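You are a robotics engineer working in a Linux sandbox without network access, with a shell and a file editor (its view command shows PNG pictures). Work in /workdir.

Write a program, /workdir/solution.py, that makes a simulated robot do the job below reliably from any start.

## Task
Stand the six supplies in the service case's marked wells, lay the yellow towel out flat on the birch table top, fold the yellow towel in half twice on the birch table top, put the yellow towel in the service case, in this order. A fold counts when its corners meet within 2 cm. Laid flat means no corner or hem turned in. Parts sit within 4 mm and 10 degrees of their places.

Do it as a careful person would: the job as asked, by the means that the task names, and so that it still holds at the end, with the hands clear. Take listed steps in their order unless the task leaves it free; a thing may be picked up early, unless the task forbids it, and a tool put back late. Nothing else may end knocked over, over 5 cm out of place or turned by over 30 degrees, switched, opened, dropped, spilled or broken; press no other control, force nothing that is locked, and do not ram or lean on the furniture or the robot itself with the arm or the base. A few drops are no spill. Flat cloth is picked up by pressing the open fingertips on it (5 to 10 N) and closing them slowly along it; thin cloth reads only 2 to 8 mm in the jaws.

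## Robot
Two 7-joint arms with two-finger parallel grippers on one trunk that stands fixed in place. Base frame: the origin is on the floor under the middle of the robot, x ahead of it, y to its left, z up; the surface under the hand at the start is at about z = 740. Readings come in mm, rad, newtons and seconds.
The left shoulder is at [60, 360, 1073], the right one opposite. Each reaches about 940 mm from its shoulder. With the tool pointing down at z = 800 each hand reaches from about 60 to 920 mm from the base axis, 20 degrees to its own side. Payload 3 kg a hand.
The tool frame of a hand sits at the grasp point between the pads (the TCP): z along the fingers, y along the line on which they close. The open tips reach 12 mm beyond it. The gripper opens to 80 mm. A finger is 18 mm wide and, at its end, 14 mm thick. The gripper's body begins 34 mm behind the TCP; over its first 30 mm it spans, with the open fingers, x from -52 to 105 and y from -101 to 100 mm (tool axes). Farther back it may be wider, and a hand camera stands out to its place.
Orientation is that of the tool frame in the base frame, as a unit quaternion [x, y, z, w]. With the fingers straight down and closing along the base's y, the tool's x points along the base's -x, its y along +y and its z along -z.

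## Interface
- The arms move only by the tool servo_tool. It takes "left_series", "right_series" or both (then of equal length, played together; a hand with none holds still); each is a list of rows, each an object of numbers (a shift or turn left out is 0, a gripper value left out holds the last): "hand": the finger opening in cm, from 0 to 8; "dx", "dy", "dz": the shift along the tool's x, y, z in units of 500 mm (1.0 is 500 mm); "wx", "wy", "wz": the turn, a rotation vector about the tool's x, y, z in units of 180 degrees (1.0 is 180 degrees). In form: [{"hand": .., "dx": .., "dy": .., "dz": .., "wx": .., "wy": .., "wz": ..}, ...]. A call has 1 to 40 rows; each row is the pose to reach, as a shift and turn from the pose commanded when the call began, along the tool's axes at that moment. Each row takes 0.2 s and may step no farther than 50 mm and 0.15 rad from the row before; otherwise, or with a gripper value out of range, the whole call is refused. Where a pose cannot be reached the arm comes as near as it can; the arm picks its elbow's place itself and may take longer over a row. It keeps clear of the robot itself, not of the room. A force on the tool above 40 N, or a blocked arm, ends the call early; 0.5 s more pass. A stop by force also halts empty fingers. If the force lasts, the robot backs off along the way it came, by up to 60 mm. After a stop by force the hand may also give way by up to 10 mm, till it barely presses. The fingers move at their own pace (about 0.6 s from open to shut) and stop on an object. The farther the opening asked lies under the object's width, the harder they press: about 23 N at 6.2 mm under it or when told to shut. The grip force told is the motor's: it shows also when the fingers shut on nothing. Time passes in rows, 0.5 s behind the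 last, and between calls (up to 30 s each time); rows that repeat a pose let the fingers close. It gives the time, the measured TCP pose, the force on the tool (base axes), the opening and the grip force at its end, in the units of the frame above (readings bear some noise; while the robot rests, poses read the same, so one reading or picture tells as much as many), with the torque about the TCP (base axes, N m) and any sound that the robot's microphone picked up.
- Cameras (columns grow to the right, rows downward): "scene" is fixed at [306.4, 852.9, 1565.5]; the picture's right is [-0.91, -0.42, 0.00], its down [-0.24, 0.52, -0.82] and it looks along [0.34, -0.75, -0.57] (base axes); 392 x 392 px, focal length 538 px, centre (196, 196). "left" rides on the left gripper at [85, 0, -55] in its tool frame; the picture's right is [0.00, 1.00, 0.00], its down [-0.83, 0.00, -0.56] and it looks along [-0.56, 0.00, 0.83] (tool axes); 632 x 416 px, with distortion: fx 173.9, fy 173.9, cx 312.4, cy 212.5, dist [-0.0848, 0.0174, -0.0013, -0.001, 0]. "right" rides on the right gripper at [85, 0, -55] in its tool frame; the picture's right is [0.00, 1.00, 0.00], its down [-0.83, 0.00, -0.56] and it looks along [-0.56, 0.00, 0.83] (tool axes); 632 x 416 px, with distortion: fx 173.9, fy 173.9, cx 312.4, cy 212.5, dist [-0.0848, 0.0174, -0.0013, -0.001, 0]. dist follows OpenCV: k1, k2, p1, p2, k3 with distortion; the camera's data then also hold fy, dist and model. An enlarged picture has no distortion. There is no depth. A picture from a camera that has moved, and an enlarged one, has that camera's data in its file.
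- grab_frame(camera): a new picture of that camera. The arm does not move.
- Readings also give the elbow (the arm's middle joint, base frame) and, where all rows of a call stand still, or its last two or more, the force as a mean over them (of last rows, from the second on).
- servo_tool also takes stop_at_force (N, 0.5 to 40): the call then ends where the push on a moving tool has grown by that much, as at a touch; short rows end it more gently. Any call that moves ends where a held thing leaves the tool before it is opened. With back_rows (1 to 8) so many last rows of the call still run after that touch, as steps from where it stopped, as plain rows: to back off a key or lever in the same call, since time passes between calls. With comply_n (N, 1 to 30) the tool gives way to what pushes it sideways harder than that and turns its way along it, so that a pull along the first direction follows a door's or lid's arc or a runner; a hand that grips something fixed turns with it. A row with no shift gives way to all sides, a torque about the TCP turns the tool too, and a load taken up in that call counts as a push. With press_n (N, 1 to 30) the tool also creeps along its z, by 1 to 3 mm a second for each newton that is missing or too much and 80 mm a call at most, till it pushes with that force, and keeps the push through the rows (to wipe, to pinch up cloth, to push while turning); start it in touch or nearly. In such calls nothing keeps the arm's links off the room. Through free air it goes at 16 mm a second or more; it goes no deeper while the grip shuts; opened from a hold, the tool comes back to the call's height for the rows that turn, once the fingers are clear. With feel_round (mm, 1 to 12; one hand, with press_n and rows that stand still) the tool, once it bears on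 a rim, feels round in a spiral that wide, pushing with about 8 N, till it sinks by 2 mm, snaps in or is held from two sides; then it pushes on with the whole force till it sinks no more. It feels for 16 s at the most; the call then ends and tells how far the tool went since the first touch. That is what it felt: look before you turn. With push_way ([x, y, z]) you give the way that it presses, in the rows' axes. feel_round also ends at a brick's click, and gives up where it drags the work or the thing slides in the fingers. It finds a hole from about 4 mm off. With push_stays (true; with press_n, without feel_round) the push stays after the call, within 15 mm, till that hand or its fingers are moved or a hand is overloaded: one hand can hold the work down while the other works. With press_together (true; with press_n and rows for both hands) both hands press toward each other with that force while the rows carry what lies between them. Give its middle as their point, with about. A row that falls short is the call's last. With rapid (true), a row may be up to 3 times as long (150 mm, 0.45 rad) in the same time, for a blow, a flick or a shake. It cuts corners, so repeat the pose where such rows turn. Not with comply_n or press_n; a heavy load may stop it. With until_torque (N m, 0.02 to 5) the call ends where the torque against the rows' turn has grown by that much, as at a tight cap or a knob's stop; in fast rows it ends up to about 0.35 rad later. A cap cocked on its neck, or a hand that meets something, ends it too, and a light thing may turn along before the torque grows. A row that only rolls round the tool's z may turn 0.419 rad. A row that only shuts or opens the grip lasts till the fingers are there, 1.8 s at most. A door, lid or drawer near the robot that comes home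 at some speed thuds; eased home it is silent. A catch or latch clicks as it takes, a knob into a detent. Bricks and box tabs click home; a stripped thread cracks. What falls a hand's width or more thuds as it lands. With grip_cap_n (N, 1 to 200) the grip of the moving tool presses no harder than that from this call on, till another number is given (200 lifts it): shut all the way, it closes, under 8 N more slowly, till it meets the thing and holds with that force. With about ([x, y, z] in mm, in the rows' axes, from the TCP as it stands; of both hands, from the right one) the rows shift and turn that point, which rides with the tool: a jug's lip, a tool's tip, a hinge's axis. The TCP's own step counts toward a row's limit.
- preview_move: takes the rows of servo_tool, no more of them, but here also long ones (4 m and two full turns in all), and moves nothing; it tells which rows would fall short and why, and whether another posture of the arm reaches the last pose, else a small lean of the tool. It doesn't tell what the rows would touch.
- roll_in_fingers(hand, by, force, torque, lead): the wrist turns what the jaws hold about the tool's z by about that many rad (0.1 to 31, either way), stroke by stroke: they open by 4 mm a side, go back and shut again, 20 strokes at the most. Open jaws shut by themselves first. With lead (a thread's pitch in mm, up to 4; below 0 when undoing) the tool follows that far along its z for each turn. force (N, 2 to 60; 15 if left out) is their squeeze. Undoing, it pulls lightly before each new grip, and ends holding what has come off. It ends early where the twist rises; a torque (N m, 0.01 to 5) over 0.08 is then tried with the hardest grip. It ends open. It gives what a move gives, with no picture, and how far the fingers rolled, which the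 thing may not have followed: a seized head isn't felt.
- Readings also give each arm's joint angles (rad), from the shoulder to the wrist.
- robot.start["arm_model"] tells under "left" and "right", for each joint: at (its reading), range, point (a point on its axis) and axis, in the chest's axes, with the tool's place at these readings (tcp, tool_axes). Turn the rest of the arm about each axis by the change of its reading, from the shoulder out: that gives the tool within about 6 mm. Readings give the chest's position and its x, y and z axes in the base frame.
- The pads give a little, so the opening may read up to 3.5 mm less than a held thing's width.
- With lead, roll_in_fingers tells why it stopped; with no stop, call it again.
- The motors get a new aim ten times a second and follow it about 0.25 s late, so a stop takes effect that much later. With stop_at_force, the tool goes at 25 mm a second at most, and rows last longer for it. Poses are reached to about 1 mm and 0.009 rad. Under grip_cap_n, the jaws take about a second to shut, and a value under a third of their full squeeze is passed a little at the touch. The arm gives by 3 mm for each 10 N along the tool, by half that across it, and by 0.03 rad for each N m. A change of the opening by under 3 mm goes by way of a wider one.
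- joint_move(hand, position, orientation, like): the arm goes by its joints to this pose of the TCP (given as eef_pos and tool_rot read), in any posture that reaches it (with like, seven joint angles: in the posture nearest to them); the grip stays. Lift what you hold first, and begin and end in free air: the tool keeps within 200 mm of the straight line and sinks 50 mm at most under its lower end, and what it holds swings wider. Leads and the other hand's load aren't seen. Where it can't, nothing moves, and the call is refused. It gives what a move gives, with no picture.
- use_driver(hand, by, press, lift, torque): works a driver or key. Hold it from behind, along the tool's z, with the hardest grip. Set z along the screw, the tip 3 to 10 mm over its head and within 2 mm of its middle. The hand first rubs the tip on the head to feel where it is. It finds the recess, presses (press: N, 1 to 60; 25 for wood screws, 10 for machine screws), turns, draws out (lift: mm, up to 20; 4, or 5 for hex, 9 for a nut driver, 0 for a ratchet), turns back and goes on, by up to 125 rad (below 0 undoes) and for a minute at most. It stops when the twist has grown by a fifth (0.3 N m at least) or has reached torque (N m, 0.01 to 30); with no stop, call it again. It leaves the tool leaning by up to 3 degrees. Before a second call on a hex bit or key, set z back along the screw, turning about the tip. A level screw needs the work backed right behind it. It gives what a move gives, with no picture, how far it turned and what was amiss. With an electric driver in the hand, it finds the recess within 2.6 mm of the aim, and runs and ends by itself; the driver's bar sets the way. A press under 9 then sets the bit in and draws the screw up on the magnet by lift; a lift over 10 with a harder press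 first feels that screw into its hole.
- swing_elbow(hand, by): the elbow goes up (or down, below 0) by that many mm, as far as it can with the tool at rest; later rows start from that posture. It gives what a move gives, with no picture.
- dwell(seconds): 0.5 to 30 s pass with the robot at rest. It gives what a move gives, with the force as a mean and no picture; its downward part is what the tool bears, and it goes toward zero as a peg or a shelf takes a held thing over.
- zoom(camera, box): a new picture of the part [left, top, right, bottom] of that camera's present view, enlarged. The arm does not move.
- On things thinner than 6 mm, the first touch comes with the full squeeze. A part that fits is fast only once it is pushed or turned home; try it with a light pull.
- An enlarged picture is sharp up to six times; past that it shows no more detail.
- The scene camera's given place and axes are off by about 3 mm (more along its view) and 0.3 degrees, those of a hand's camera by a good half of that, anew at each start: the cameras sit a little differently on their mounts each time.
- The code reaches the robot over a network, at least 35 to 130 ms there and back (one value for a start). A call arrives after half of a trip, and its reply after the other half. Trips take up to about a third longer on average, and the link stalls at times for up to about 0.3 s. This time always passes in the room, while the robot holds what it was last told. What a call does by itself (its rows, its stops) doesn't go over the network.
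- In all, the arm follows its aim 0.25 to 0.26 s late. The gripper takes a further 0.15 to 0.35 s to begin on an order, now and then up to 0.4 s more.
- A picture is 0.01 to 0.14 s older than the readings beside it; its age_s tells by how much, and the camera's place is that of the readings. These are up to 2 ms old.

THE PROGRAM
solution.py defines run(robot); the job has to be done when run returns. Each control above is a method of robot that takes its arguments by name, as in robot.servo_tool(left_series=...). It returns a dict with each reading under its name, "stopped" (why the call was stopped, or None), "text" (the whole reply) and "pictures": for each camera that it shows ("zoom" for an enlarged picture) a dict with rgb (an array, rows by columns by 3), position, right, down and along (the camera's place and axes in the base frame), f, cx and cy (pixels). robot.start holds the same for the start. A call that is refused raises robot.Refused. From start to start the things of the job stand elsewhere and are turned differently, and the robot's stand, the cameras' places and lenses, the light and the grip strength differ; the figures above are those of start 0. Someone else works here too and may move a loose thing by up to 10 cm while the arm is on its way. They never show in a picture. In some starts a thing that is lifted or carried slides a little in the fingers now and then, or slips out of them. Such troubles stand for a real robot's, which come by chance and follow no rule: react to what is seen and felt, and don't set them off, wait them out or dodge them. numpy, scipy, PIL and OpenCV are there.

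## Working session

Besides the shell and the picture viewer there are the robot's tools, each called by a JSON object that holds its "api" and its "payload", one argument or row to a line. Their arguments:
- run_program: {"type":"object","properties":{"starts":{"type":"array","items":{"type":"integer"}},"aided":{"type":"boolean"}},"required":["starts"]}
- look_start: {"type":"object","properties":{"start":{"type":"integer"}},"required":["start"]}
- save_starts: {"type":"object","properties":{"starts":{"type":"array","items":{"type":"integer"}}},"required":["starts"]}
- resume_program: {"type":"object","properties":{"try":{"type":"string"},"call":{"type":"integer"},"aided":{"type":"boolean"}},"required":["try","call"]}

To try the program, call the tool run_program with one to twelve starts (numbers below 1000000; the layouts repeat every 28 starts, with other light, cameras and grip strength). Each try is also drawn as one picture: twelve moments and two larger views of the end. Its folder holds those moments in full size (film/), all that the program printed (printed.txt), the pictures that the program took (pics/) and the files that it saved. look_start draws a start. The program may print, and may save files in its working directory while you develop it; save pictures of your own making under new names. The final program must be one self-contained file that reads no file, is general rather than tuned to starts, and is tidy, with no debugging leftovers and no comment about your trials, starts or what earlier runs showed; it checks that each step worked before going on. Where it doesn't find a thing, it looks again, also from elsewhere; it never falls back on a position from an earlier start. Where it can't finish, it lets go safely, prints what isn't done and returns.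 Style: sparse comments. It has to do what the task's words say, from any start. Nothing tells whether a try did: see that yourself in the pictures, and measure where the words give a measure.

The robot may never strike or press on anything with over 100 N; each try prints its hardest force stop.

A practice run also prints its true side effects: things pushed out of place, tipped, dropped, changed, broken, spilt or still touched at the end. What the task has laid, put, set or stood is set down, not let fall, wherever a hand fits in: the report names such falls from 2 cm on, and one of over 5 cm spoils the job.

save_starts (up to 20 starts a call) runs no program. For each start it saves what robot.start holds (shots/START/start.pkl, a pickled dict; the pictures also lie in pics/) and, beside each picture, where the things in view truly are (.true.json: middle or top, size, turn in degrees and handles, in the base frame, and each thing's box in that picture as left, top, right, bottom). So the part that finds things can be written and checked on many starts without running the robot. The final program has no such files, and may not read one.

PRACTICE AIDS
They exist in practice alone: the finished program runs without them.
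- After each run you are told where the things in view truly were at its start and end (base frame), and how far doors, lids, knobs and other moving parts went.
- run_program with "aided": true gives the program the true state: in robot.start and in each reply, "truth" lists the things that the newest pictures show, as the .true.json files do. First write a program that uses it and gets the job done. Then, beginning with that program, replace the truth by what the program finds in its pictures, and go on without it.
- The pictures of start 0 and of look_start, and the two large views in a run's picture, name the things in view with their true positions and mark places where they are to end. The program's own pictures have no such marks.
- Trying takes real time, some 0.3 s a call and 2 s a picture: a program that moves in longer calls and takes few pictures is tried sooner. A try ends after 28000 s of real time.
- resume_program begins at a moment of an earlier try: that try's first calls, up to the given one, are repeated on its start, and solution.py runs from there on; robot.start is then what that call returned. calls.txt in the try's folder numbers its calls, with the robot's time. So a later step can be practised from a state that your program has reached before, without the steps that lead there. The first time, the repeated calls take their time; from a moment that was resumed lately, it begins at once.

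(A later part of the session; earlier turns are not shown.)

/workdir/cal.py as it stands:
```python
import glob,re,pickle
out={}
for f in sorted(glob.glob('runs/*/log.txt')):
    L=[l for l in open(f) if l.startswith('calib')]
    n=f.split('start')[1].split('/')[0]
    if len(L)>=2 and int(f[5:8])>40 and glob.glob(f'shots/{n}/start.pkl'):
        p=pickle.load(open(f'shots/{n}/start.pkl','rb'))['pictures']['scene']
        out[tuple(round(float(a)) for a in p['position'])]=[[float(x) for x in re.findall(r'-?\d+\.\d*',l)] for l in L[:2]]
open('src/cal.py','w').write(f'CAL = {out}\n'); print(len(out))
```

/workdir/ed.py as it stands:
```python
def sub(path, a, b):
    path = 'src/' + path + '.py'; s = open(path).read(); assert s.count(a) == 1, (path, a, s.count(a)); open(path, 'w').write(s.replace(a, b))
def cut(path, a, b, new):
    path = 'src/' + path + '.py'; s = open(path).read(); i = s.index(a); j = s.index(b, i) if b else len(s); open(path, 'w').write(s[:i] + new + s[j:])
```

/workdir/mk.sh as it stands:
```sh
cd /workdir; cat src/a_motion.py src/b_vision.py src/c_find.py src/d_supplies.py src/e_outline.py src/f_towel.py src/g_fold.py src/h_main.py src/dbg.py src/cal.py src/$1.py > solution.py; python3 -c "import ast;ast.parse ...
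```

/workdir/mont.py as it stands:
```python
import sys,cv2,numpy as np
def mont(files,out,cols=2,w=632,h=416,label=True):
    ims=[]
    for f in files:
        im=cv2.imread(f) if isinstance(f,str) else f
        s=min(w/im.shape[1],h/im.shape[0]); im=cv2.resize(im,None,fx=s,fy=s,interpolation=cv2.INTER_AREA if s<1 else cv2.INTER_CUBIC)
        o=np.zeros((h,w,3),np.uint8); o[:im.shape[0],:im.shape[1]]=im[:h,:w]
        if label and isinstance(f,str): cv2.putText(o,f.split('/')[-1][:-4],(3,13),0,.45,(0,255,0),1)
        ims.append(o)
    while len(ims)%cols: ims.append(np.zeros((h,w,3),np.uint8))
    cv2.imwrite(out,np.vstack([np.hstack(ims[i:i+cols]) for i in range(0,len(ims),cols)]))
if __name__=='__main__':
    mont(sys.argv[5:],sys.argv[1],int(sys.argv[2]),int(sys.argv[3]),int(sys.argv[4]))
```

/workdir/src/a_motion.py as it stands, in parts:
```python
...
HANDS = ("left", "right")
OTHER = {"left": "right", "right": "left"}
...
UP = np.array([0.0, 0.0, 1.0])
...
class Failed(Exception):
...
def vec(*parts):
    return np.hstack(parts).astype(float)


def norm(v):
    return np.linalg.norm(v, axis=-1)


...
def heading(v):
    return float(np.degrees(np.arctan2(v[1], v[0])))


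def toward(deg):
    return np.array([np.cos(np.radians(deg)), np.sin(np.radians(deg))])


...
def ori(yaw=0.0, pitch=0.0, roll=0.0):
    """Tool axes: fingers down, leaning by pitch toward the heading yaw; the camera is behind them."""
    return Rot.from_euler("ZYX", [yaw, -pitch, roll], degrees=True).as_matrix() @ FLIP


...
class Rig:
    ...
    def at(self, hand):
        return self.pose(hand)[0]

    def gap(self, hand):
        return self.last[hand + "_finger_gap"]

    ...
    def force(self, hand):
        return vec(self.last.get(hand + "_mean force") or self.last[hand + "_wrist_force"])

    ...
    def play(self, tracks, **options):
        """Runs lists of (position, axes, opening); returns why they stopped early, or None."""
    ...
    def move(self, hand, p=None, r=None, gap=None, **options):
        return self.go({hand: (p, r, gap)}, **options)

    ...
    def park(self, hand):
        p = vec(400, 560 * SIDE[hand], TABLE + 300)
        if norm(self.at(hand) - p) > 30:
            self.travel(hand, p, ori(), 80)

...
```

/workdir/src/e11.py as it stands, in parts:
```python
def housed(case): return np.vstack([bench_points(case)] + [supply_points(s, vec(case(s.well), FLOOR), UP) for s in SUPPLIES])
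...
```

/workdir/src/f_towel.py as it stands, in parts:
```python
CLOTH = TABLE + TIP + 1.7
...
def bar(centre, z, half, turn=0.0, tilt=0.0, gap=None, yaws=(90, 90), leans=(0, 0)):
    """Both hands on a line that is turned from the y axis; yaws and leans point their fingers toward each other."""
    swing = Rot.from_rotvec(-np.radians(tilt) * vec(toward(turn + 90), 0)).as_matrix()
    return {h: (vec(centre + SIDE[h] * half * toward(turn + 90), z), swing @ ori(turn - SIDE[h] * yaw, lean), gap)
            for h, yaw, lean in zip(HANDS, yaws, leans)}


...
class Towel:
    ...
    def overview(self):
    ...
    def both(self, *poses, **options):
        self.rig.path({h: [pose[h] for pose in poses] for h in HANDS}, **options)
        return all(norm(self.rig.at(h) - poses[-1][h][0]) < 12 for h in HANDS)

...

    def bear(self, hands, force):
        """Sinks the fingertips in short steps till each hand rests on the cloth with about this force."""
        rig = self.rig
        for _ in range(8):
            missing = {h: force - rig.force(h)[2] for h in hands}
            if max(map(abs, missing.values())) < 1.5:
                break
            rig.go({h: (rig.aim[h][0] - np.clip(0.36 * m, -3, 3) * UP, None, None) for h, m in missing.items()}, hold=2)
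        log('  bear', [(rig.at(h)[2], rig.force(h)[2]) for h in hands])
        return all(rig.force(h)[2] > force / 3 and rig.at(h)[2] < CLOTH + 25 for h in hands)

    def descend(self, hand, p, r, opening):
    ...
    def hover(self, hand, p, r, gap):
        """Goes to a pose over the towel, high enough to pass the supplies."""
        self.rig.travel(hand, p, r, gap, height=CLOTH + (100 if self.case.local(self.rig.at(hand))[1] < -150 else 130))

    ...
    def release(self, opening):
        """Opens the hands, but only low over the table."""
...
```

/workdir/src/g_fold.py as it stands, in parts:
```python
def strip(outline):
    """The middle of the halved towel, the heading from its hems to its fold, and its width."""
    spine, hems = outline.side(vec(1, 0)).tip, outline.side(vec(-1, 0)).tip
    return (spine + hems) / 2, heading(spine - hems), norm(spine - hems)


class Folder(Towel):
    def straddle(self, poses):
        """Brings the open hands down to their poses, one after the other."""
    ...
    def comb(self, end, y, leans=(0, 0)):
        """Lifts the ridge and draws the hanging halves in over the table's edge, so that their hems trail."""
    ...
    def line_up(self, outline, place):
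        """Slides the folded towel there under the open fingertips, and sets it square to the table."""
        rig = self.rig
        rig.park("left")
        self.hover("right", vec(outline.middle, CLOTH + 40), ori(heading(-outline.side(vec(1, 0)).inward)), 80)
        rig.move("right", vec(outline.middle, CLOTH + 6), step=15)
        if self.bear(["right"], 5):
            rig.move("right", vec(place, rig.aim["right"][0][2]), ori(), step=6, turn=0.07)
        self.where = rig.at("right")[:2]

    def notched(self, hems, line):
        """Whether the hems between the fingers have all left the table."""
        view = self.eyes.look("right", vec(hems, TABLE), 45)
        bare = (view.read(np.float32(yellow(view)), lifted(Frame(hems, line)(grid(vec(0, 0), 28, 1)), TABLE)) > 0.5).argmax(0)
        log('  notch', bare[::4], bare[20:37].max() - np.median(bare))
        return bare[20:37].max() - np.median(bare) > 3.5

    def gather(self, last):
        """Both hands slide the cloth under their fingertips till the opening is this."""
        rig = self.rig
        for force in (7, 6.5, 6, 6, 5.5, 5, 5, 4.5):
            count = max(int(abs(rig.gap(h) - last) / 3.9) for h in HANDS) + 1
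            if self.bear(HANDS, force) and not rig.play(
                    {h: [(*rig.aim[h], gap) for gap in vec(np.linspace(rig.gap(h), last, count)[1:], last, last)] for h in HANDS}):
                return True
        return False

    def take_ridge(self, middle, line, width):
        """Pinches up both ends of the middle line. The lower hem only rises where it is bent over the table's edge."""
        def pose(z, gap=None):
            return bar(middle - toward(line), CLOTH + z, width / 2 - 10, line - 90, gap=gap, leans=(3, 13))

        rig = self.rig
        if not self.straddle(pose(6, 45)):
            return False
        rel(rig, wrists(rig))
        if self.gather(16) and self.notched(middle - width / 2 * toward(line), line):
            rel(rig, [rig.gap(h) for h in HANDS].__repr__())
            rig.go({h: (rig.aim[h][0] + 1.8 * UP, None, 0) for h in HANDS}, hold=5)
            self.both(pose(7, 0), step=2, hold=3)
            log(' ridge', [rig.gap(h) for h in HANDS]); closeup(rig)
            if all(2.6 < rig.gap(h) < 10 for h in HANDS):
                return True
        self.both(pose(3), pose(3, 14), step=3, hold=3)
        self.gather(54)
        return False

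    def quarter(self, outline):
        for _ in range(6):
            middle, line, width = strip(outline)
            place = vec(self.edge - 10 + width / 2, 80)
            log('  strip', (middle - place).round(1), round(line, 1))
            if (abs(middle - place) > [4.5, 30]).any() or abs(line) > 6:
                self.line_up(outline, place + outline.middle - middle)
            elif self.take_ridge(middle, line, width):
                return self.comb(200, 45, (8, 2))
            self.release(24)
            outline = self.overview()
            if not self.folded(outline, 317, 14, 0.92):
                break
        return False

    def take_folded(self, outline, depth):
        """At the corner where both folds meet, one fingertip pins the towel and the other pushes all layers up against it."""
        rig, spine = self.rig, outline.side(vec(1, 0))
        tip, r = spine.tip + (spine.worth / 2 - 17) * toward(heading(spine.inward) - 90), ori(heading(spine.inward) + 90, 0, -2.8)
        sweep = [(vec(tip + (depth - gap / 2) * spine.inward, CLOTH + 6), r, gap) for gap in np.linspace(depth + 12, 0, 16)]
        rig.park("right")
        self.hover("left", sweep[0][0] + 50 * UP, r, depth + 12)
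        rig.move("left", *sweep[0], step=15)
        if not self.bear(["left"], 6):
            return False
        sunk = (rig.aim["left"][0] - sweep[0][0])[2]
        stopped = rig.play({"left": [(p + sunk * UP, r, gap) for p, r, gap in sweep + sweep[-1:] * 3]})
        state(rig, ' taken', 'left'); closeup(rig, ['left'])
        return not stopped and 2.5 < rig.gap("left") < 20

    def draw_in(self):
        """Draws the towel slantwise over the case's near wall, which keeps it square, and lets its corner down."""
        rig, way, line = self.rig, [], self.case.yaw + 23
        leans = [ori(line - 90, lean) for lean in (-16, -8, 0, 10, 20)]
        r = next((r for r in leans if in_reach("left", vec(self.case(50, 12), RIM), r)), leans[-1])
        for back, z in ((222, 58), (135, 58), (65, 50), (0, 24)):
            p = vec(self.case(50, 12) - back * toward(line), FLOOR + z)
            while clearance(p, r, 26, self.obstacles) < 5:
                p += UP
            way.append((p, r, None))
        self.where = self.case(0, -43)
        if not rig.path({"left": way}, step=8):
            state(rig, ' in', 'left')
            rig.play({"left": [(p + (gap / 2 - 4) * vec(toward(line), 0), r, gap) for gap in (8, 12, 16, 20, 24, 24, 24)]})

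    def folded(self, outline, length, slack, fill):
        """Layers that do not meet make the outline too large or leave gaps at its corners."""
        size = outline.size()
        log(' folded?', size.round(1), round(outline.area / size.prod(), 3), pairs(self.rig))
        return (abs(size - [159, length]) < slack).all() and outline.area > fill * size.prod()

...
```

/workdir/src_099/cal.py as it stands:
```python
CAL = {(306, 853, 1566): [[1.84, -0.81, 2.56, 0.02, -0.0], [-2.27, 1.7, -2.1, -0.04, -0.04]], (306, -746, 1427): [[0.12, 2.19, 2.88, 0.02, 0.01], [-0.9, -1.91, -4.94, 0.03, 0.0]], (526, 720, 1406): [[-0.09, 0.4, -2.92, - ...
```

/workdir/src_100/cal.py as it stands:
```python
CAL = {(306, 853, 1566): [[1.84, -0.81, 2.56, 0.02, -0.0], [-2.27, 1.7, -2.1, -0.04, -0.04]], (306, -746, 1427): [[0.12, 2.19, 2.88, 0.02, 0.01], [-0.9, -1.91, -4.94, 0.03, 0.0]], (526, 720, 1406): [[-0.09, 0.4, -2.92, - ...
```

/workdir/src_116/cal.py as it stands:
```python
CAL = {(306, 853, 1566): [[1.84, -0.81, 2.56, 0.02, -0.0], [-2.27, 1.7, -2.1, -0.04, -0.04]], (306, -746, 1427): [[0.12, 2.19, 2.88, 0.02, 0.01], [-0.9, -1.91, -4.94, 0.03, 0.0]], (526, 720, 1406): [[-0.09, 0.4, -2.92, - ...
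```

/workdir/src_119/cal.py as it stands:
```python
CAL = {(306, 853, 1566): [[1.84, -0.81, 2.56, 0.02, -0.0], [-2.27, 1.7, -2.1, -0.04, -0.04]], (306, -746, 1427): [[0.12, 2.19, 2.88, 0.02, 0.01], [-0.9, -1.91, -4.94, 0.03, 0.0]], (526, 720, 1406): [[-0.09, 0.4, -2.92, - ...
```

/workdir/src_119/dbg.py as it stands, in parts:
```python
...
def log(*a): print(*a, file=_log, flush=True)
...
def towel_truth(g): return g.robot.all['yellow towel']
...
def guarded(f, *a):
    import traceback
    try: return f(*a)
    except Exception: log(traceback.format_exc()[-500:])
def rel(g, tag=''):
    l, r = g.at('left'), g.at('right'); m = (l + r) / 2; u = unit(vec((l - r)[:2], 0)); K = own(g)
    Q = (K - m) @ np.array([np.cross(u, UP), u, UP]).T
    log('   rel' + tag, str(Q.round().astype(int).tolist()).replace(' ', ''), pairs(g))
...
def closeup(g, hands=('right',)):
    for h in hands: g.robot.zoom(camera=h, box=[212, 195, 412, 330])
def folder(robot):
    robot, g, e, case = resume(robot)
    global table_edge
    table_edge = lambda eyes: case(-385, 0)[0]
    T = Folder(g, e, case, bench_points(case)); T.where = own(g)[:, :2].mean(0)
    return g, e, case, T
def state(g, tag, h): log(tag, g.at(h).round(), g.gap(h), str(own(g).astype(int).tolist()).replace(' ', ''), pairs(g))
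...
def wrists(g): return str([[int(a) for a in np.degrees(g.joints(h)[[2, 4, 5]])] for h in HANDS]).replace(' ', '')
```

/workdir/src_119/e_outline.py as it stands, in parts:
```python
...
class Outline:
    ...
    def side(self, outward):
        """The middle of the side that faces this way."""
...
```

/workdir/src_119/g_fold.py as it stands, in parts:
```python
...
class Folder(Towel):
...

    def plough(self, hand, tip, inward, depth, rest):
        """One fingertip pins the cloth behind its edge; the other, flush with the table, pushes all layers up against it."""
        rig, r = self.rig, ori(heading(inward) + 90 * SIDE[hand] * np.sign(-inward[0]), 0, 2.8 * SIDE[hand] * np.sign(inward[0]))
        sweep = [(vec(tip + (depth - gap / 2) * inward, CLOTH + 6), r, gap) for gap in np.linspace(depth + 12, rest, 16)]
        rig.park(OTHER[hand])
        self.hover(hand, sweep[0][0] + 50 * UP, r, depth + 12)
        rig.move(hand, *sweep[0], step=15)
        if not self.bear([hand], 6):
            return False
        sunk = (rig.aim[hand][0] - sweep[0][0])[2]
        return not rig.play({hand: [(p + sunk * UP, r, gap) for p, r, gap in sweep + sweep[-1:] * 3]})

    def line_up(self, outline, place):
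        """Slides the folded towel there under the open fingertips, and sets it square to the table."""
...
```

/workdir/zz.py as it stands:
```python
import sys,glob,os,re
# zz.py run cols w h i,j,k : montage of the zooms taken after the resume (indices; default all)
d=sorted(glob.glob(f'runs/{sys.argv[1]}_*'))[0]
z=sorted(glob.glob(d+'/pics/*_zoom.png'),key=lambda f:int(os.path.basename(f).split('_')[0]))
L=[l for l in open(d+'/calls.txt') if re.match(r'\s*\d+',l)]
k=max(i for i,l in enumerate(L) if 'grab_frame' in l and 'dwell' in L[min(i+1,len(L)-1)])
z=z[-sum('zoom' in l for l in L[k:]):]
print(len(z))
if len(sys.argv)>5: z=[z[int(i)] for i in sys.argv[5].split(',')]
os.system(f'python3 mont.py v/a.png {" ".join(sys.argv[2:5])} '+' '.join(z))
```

View /workdir/v/a.png

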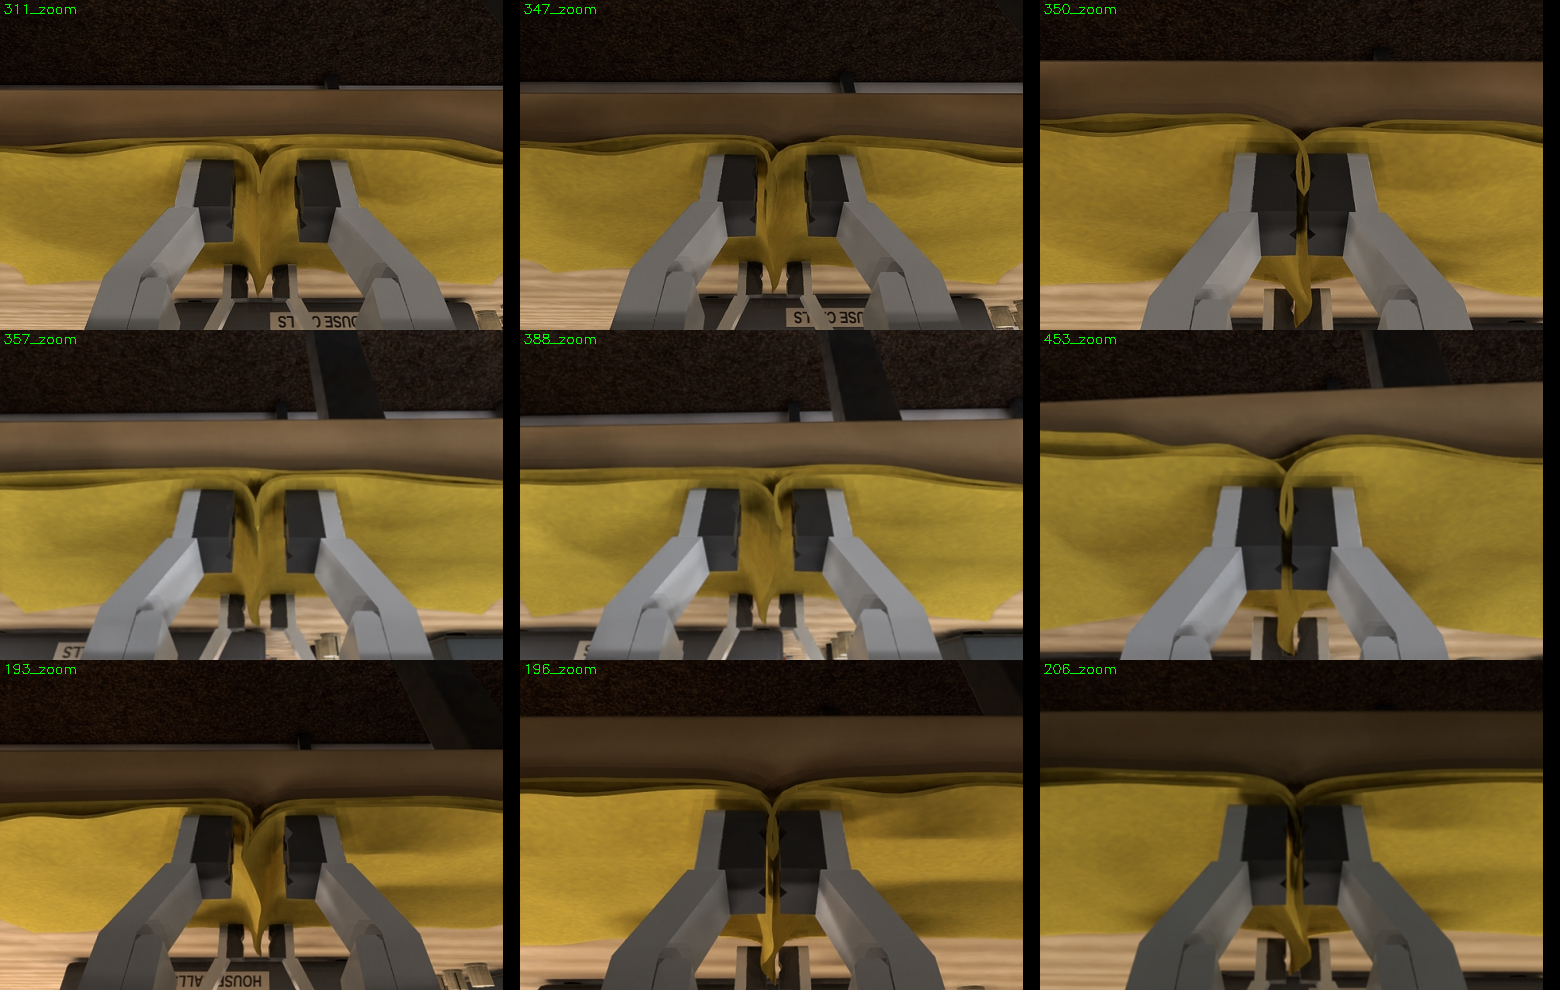

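```bash
cd /workdir && python3 - <<'E'
from ed import *
sub('f_towel','''    def bear(self, hands, force):
        """Sinks the fingertips in short steps till each hand rests on the cloth with about this force."""
        rig = self.rig
        for _ in range(8):
            missing = {h: force - rig.force(h)[2] for h in hands}
            if max(map(abs, missing.values())) < 1.5:
                break
            rig.go({h: (rig.aim[h][0] - np.clip(0.36 * m, -3, 3) * UP, None, None) for h, m in missing.items()}, hold=2)
        log('  bear', [(rig.at(h)[2], rig.force(h)[2]) for h in hands])
        return all(rig.force(h)[2] > force / 3 and rig.at(h)[2] < CLOTH + 25 for h in hands)
''','''    def bear(self, **forces):
        """Sinks the fingertips in short steps till each hand rests on the cloth with about its force."""
        rig = self.rig
        for _ in range(10):
            missing = {h: force - rig.force(h)[2] for h, force in forces.items()}
            if max(map(abs, missing.values())) < 1.2:
                break
            rig.go({h: (rig.aim[h][0] - np.clip(0.36 * m, -3, 3) * UP, None, None) for h, m in missing.items()}, hold=2)
        log('  bear', [(float(rig.at(h)[2]), float(rig.force(h)[2])) for h in forces])
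        return all(rig.force(h)[2] > force / 3 and rig.at(h)[2] < CLOTH + 25 for h, force in forces.items())
''')
sub('g_fold','self.bear(["right"], 5)','self.bear(right=5)')
sub('g_fold','self.bear(["left"], 6)','self.bear(left=6)')
cut('g_fold','    def gather(','    def quarter(','''    def gather(self, last):
        """Both hands slide the cloth under their fingertips till the opening is this."""
        rig = self.rig
        for ease in np.linspace(1, 0.6, 8):
            count = max(int(abs(rig.gap(h) - last) / 3.9) for h in HANDS) + 1
            if self.bear(left=4.5 * ease, right=8 * ease) and not rig.play(
                    {h: [(*rig.aim[h], gap) for gap in vec(np.linspace(rig.gap(h), last, count)[1:], last, last)] for h in HANDS}):
                return True
        return False

    def take_ridge(self, middle, line, width):
        """Pinches up both ends of the middle line. The lower hem only rises where it is bent over the table's edge."""
        def pose(z, gap=None):
            return bar(middle - toward(line), CLOTH + z, width / 2 - 10, line - 90, gap=gap, leans=(3, 21))

        rig, hems = self.rig, middle - width / 2 * toward(line)
        if not self.straddle(pose(5, 45)):
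            return False
        rel(rig, wrists(rig))
        if self.gather(16) and self.notched(hems, line):
            rel(rig, [rig.gap(h) for h in HANDS].__repr__())
            rig.go({h: (rig.aim[h][0] + 0.25 * rig.force(h)[2] * UP, None, 3) for h in HANDS}, hold=5)
            self.both(pose(16), step=3, hold=3)
            log(' ridge', [(rig.gap(h), rig.last[h + '_grasp_force']) for h in HANDS]); closeup(rig)
            if all(2.6 < rig.gap(h) < 11 for h in HANDS) and self.notched(hems, line):
                return True
        self.both(pose(3), pose(3, 14), step=3, hold=3)
        self.gather(48)
        return False

''')
sub('g_fold','self.edge - 10 + width / 2','self.edge - 17 + width / 2')
sub('g_fold','[4.5, 30]','[4, 30]')
E
python3 cal.py >/dev/null; cat > src/e36.py <<'E'
def run(robot):
    g, e, case, T = folder(robot); T.obstacles = housed(case); T.where = vec(towel_truth(g)['centre'][:2])
    tr = T.take_ridge; n = []
    def once(*a):
        n.append(0)
        if len(n) > 2: raise Failed('two')
        return tr(*a)
    T.take_ridge = once
    def go():
        o = T.overview(); T.folded(o, 317, 12, .93)
        done = T.quarter(o); T.release(24); T.folded(T.overview(), 159, 12, .93)
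    guarded(go)
E
sh mk.sh e36
```

```text
(no output)
```

{"api": "resume_program", "payload": {
  "try": "122_start7",
  "call": 276,
  "aided": true
}}

```text
start 7: the program ran to its end; ended at 818 s after 85 calls; force stops 2, the hardest at 43 N; side effects: none; picture: runs/123_start7/film.png
truly, at the start (base frame, mm): air duster can middle [803.0, -113.0, 789.0], turned 110.0 degrees; screen cleaner bottle middle [807.0, -342.0, 781.0], turned -40.0 degrees; foam swab tube middle [786.0, -8.0, 782.0], turned -29.0 degrees; thermal paste jar middle [822.0, 79.0, 763.0], turned 66.0 degrees; fan oil bottle middle [796.0, -200.0, 773.0], turned 174.0 degrees; solder coil tube middle [821.0, 32.0, 776.0], turned 80.0 degrees; yellow towel middle [601.0, -370.0, 764.0], its own corners [[705.0, -386.0, 749.0], [642.0, -420.0, 741.0], [539.0, -433.0, 741.0], [595.0, -234.0, 751.0]], 21% lying open; birch table top top [661.0, -135.0, 740.0], turned 90.0 degrees; service case top [621.0, -103.0, 747.0], turned 90.0 degrees; tube shield middle [739.0, 155.0, 771.0], turned -90.0 degrees; service case middle [621.0, -60.0, 756.0], turned -90.0 degrees; fuse cap middle [683.0, 155.0, 753.0], turned -90.0 degrees; tube shield middle [795.0, 155.0, 771.0], turned -90.0 degrees; amplifier knob middle [627.0, 155.0, 749.0], turned -110.0 degrees; amplifier knob middle [571.0, 155.0, 749.0], turned -65.0 degrees; tube shield middle [795.0, 215.0, 771.0], turned -90.0 degrees
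truly, at the end (base frame, mm): air duster can middle [803.0, -113.0, 789.0], turned 110.0 degrees; screen cleaner bottle middle [807.0, -342.0, 781.0], turned -40.0 degrees; foam swab tube middle [786.0, -8.0, 782.0], turned -29.0 degrees; thermal paste jar middle [822.0, 79.0, 763.0], turned 66.0 degrees; fan oil bottle middle [796.0, -200.0, 773.0], turned 174.0 degrees; solder coil tube middle [821.0, 32.0, 776.0], turned 80.0 degrees; yellow towel middle [359.0, 58.0, 746.0], its own corners [[295.0, -34.0, 747.0], [247.0, 70.0, 741.0], [245.0, 61.0, 741.0], [295.0, -29.0, 741.0]], 31% lying open; birch table top top [661.0, -135.0, 740.0], turned 90.0 degrees; service case top [621.0, -103.0, 747.0], turned 90.0 degrees; amplifier knob middle [571.0, 155.0, 749.0], turned -65.0 degrees; service case middle [621.0, -60.0, 756.0], turned -90.0 degrees; preamp tube middle [649.0, 627.0, 782.0], turned -10.0 degrees; amplifier knob middle [571.0, 215.0, 749.0], turned -130.0 degrees; amplifier knob middle [627.0, 155.0, 749.0], turned -110.0 degrees; pilot bulb middle [595.0, 733.0, 763.0], turned -90.0 degrees; power tube middle [703.0, 627.0, 796.0], turned -125.0 degrees
```

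```bash
cd /workdir; cat > f.sh <<'E'
cat runs/$1_*/log.txt | sed 's/the force on the tool.*//; s/open=.*//; s/hand out of reach, approached as far as the arm can//; s/ //g' | cut -c1-130 | tr '\n' ' '; echo
E
sh f.sh 123; python3 zz.py 123 3 480 310 4,5,6
```

```text
edge236.0246.0 view[7]t=672.1area=0.504own=[[267,156,747],[265,152,741],[270,-163,741],[268,-160,745]] folded?[159.1320.2]0.969pairs=[7,5,315,316,319,312] strip[46.7-81.1]-0.1 bear[(754.4,5.54)] view[21]t=690.9area=0.495own=[[220,235,742],[229,230,726],[225,-82,735],[221,-79,741]] folded?[158.1321.3]0.955pairs=[19,8,312,314,317,309] strip[2.4-1.2]-0.3 rel[[13,-17,11],[-29,-39,9]][[-155,-78,-17],[-150,-69,-33],[162,-68,-24],[159,-72,-18]]pairs=[19,8,312,314,317,309] bear[(754.4,4.53),(752.9,8.81)] notch[222222334555567]2.0 bear[(754.3,4.7),(753.3,8.51)] view[51]t=746.5area=0.489own=[[216,231,741],[229,231,726],[223,-82,734],[216,-75,740]] folded?[157.7316.5]0.96pairs=[20,12,313,306,313,307] strip[0.9-2.4]0.2 rel[[20,-28,13],[-29,-41,9]][[-153,-80,-18],[-153,-67,-33],[160,-71,-25],[153,-78,-19]]pairs=[20,12,313,306,313,307] bear[(754.5,5.42),(753.0,8.21)] [64]stoppedinrow5(righthand): bear[(754.3,3.26),(752.2,7.76)] notch[00002510138433445]10.0 rel[15.7,15.5][[-144,-78,-14],[-144,-65,-27],[149,-72,-19],[143,-79,-13]]pairs=[18,11,293,287,293,288] ridge[(5.4,10.4),(3.2,1.0)] notch[111212131415192019161514141515]7.0 grip[5.4,3.2][[22,-27,14],[-36,-23,7]] rel[[-139,-80,-30],[-143,-65,-44],[144,-75,-36],[136,-82,-30]]pairs=[21,12,287,275,283,280] relhang[[-12,-76,-152],[5,13,-195],[7,10,-201],[5,-73,-154]]pairs=[100,95,7,17,101,95] relland[[35,-54,13],[-37,56,28]][[-142,-77,-13],[-190,27,-19],[-192,19,-19],[-142,-72,-19]]pairs=[115,104,8,8,108,110] view[85]t=817.1area=0.313own=[[295,-34,747],[247,70,741],[245,61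,741],[295,-29,741]] folded?[195.9209.8]0.745pairs=[115,103,9,8,108,110] 
12
```

View /workdir/v/a.png

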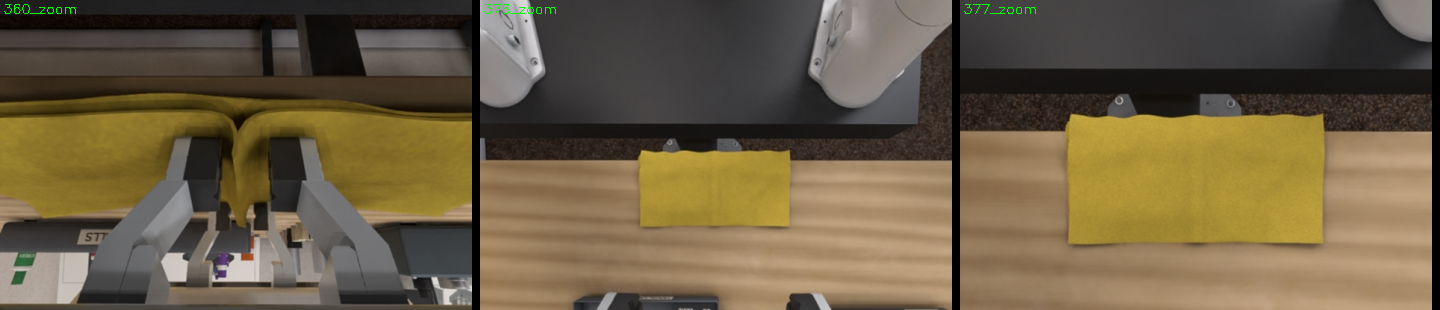

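```bash
cd /workdir && python3 - <<'E'
from ed import *
cut('g_fold','    def notched(','    def gather(','''    def plough(self, hand, tip, inward, depth, rest):
        """One fingertip pins the cloth behind its edge; the other, flush with the table, pushes all layers up against it."""
        rig, r = self.rig, ori(heading(inward) + 90, 0, -2.8)
        sweep = [(vec(tip + (depth - gap / 2) * inward, CLOTH + 6), r, gap) for gap in np.arange(rest, depth + 13, 3.6)[::-1]]
        rig.park(OTHER[hand])
        self.hover(hand, sweep[0][0] + 50 * UP, *sweep[0][1:])
        rig.move(hand, *sweep[0], step=15)
        if not self.bear(**{hand: 6}):
            return False
        sunk = (rig.aim[hand][0] - sweep[0][0])[2]
        return not rig.play({hand: [(p + sunk * UP, r, gap) for p, r, gap in sweep + sweep[-1:] * 3]})

''')
cut('g_fold','    def take_ridge(','    def draw_in(','''    def take_ridge(self, middle, line, width, rest):
        """Pinches up both ends of the middle line. The lower hem only rises with the upper one where it was rucked before."""
        def pose(z, gap=None):
            return bar(middle + 4 * toward(line), CLOTH + z, width / 2 - 14, line - 90, gap=gap, leans=(3, 4))

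        rig = self.rig
        self.plough("right", middle - width / 2 * toward(line), toward(line), 42, rest)
        closeup(rig)
        self.release(40)
        closeup(rig)
        if not self.straddle(pose(5, 45)):
            return False
        rel(rig, wrists(rig)); closeup(rig)
        if self.gather(16):
            rel(rig, [rig.gap(h) for h in HANDS].__repr__()); closeup(rig)
            rig.go({h: (rig.aim[h][0] + 0.25 * rig.force(h)[2] * UP, None, 3) for h in HANDS}, hold=5)
            self.both(pose(12), step=3, hold=3)
            log(' ridge', [(rig.gap(h), rig.last[h + '_grasp_force']) for h in HANDS]); closeup(rig)
            if all(3.8 < rig.gap(h) < 11 for h in HANDS):
                return True
        self.both(pose(3), pose(3, 14), step=3, hold=3)
        self.gather(48)
        return False

    def quarter(self, outline):
        for rest in (14, 14, 9, 9, 5, 5):
            middle, line, width = strip(outline)
            place = vec(self.edge + 120, 70)
            log('  strip', (middle - place).round(1), round(line, 1))
            if norm(middle - place) > 25 or abs(line) > 12:
                self.line_up(outline, place)
            elif self.take_ridge(middle, line, width, rest):
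                return self.comb(200, 45, (8, 2))
            self.release(24)
            outline = self.overview()
            if not self.folded(outline, 317, 14, 0.92):
                break
        return False

    def take_folded(self, outline, depth):
        """Grips the corner where both folds meet."""
        spine = outline.side(vec(1, 0))
        shut = self.plough("left", spine.tip + (spine.worth / 2 - 17) * toward(heading(spine.inward) - 90), spine.inward, depth, 0)
        state(self.rig, ' taken', 'left'); closeup(self.rig, ['left'])
        return shut and 2.5 < self.rig.gap("left") < 20

''')
E
sh mk.sh e36
```

```text
(no output)
```

{"api": "resume_program", "payload": {
  "try": "122_start7",
  "call": 276,
  "aided": true
}}

```text
start 7: the program ran to its end; ended at 851 s after 100 calls; force stops 0; side effects: none; picture: runs/124_start7/film.png
truly, at the start (base frame, mm): air duster can middle [803.0, -113.0, 789.0], turned 110.0 degrees; screen cleaner bottle middle [807.0, -342.0, 781.0], turned -40.0 degrees; foam swab tube middle [786.0, -8.0, 782.0], turned -29.0 degrees; thermal paste jar middle [822.0, 79.0, 763.0], turned 66.0 degrees; fan oil bottle middle [796.0, -200.0, 773.0], turned 174.0 degrees; solder coil tube middle [821.0, 32.0, 776.0], turned 80.0 degrees; yellow towel middle [601.0, -370.0, 764.0], its own corners [[705.0, -386.0, 749.0], [642.0, -420.0, 741.0], [539.0, -433.0, 741.0], [595.0, -234.0, 751.0]], 21% lying open; birch table top top [661.0, -135.0, 740.0], turned 90.0 degrees; service case top [621.0, -103.0, 747.0], turned 90.0 degrees; tube shield middle [739.0, 155.0, 771.0], turned -90.0 degrees; service case middle [621.0, -60.0, 756.0], turned -90.0 degrees; fuse cap middle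 [683.0, 155.0, 753.0], turned -90.0 degrees; tube shield middle [795.0, 155.0, 771.0], turned -90.0 degrees; amplifier knob middle [627.0, 155.0, 749.0], turned -110.0 degrees; amplifier knob middle [571.0, 155.0, 749.0], turned -65.0 degrees; tube shield middle [795.0, 215.0, 771.0], turned -90.0 degrees
truly, at the end (base frame, mm): air duster can middle [803.0, -113.0, 789.0], turned 110.0 degrees; screen cleaner bottle middle [807.0, -342.0, 781.0], turned -40.0 degrees; foam swab tube middle [786.0, -8.0, 782.0], turned -29.0 degrees; thermal paste jar middle [822.0, 79.0, 763.0], turned 66.0 degrees; fan oil bottle middle [796.0, -200.0, 773.0], turned 174.0 degrees; solder coil tube middle [821.0, 32.0, 776.0], turned 80.0 degrees; yellow towel middle [368.0, 42.0, 744.0], its own corners [[290.0, -26.0, 752.0], [285.0, -24.0, 741.0], [289.0, -28.0, 741.0], [302.0, -34.0, 741.0]], 26% lying open; birch table top top [661.0, -135.0, 740.0], turned 90.0 degrees; service case top [621.0, -103.0, 747.0], turned 90.0 degrees; amplifier knob middle [571.0, 155.0, 749.0], turned -65.0 degrees; service case middle [621.0, -60.0, 756.0], turned -90.0 degrees; preamp tube middle [649.0, 627.0, 782.0], turned -10.0 degrees; amplifier knob middle [571.0, 215.0, 749.0], turned -130.0 degrees; amplifier knob middle [627.0, 155.0, 749.0], turned -110.0 degrees; pilot bulb middle [595.0, 733.0, 763.0], turned -90.0 degrees; power tube middle [703.0, 627.0, 796.0], turned -125.0 degrees
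```

```bash
cd /workdir; sh f.sh 124; python3 zz.py 124 3 480 310 4,5,6,7,8,10
```

```text
edge236.0246.0 view[7]t=672.1area=0.505own=[[267,156,747],[265,152,741],[270,-163,741],[268,-160,745]] folded?[159.2320.3]0.969pairs=[7,5,315,316,319,312] strip[-12.9-71.]-0.1 bear[(754.4,5.73)] view[20]t=688.9area=0.502own=[[276,225,747],[274,221,741],[280,-92,741],[278,-88,745]] folded?[158.7319.2]0.971pairs=[7,6,313,313,317,309] strip[-3.6-0.7]-0.0 bear[(753.9,5.3)] rel[[55,-69,40],[6,-27,14]][[-152,-80,-12],[-149,-82,-18],[156,-75,-18],[151,-77,-14]]pairs=[7,7,305,303,308,300] bear[(754.5,3.31),(755.5,7.95)] rel[16.0,15.4][[-139,-81,-8],[-138,-82,-14],[142,-76,-14],[139,-77,-10]]pairs=[6,5,280,278,281,277] ridge[(4.8,9.6),(3.0,22.2)] bear[(754.4,5.52),(755.3,7.74)] view[61]t=766.0area=0.484own=[[280,224,748],[278,222,741],[284,-79,741],[282,-75,745]] folded?[160.3307.5]0.962pairs=[8,6,301,299,303,297] strip[1.94.4]-0.2 bear[(754.1,4.99)] rel[[58,-73,44],[-6,-1,13]][[-146,-85,-11],[-143,-88,-17],[154,-77,-17],[150,-78,-13]]pairs=[7,6,297,296,300,293] bear[(754.2,5.46),(755.2,9.07)] rel[16.1,15.9][[-131,-85,-7],[-134,-85,-14],[145,-76,-14],[143,-76,-10]]pairs=[8,4,279,274,276,277] ridge[(5.8,11.8),(4.6,8.1)] grip[5.8,4.6][[60,-73,45],[-6,-1,14]] rel[[-131,-83,-16],[-137,-81,-24],[142,-80,-24],[139,-80,-20]]pairs=[10,5,279,270,273,276] relhang[[-19,-72,-148],[1,-70,-154],[1,-78,-156],[12,-78,-146]]pairs=[21,14,8,32,22,15] [92]stoppedinrow29(righthand):theheldthingleftthetool;thecommandedposeisnowthemeasuredone relland[[55,-78,31],[-16,31,18]][[-142,-74,-8],[-149,-70,-19],[-146,-73,-19],[-134,-80,-19]]pairs=[14,14,4,15,12,18] view[100]t=850.5area=0.261own=[[290,-26,752],[285,-24,741],[289,-28,741],[302,-34,741]] folded?[163.9165.6]0.943pairs=[12,14,6,18,11,20] 
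18
```

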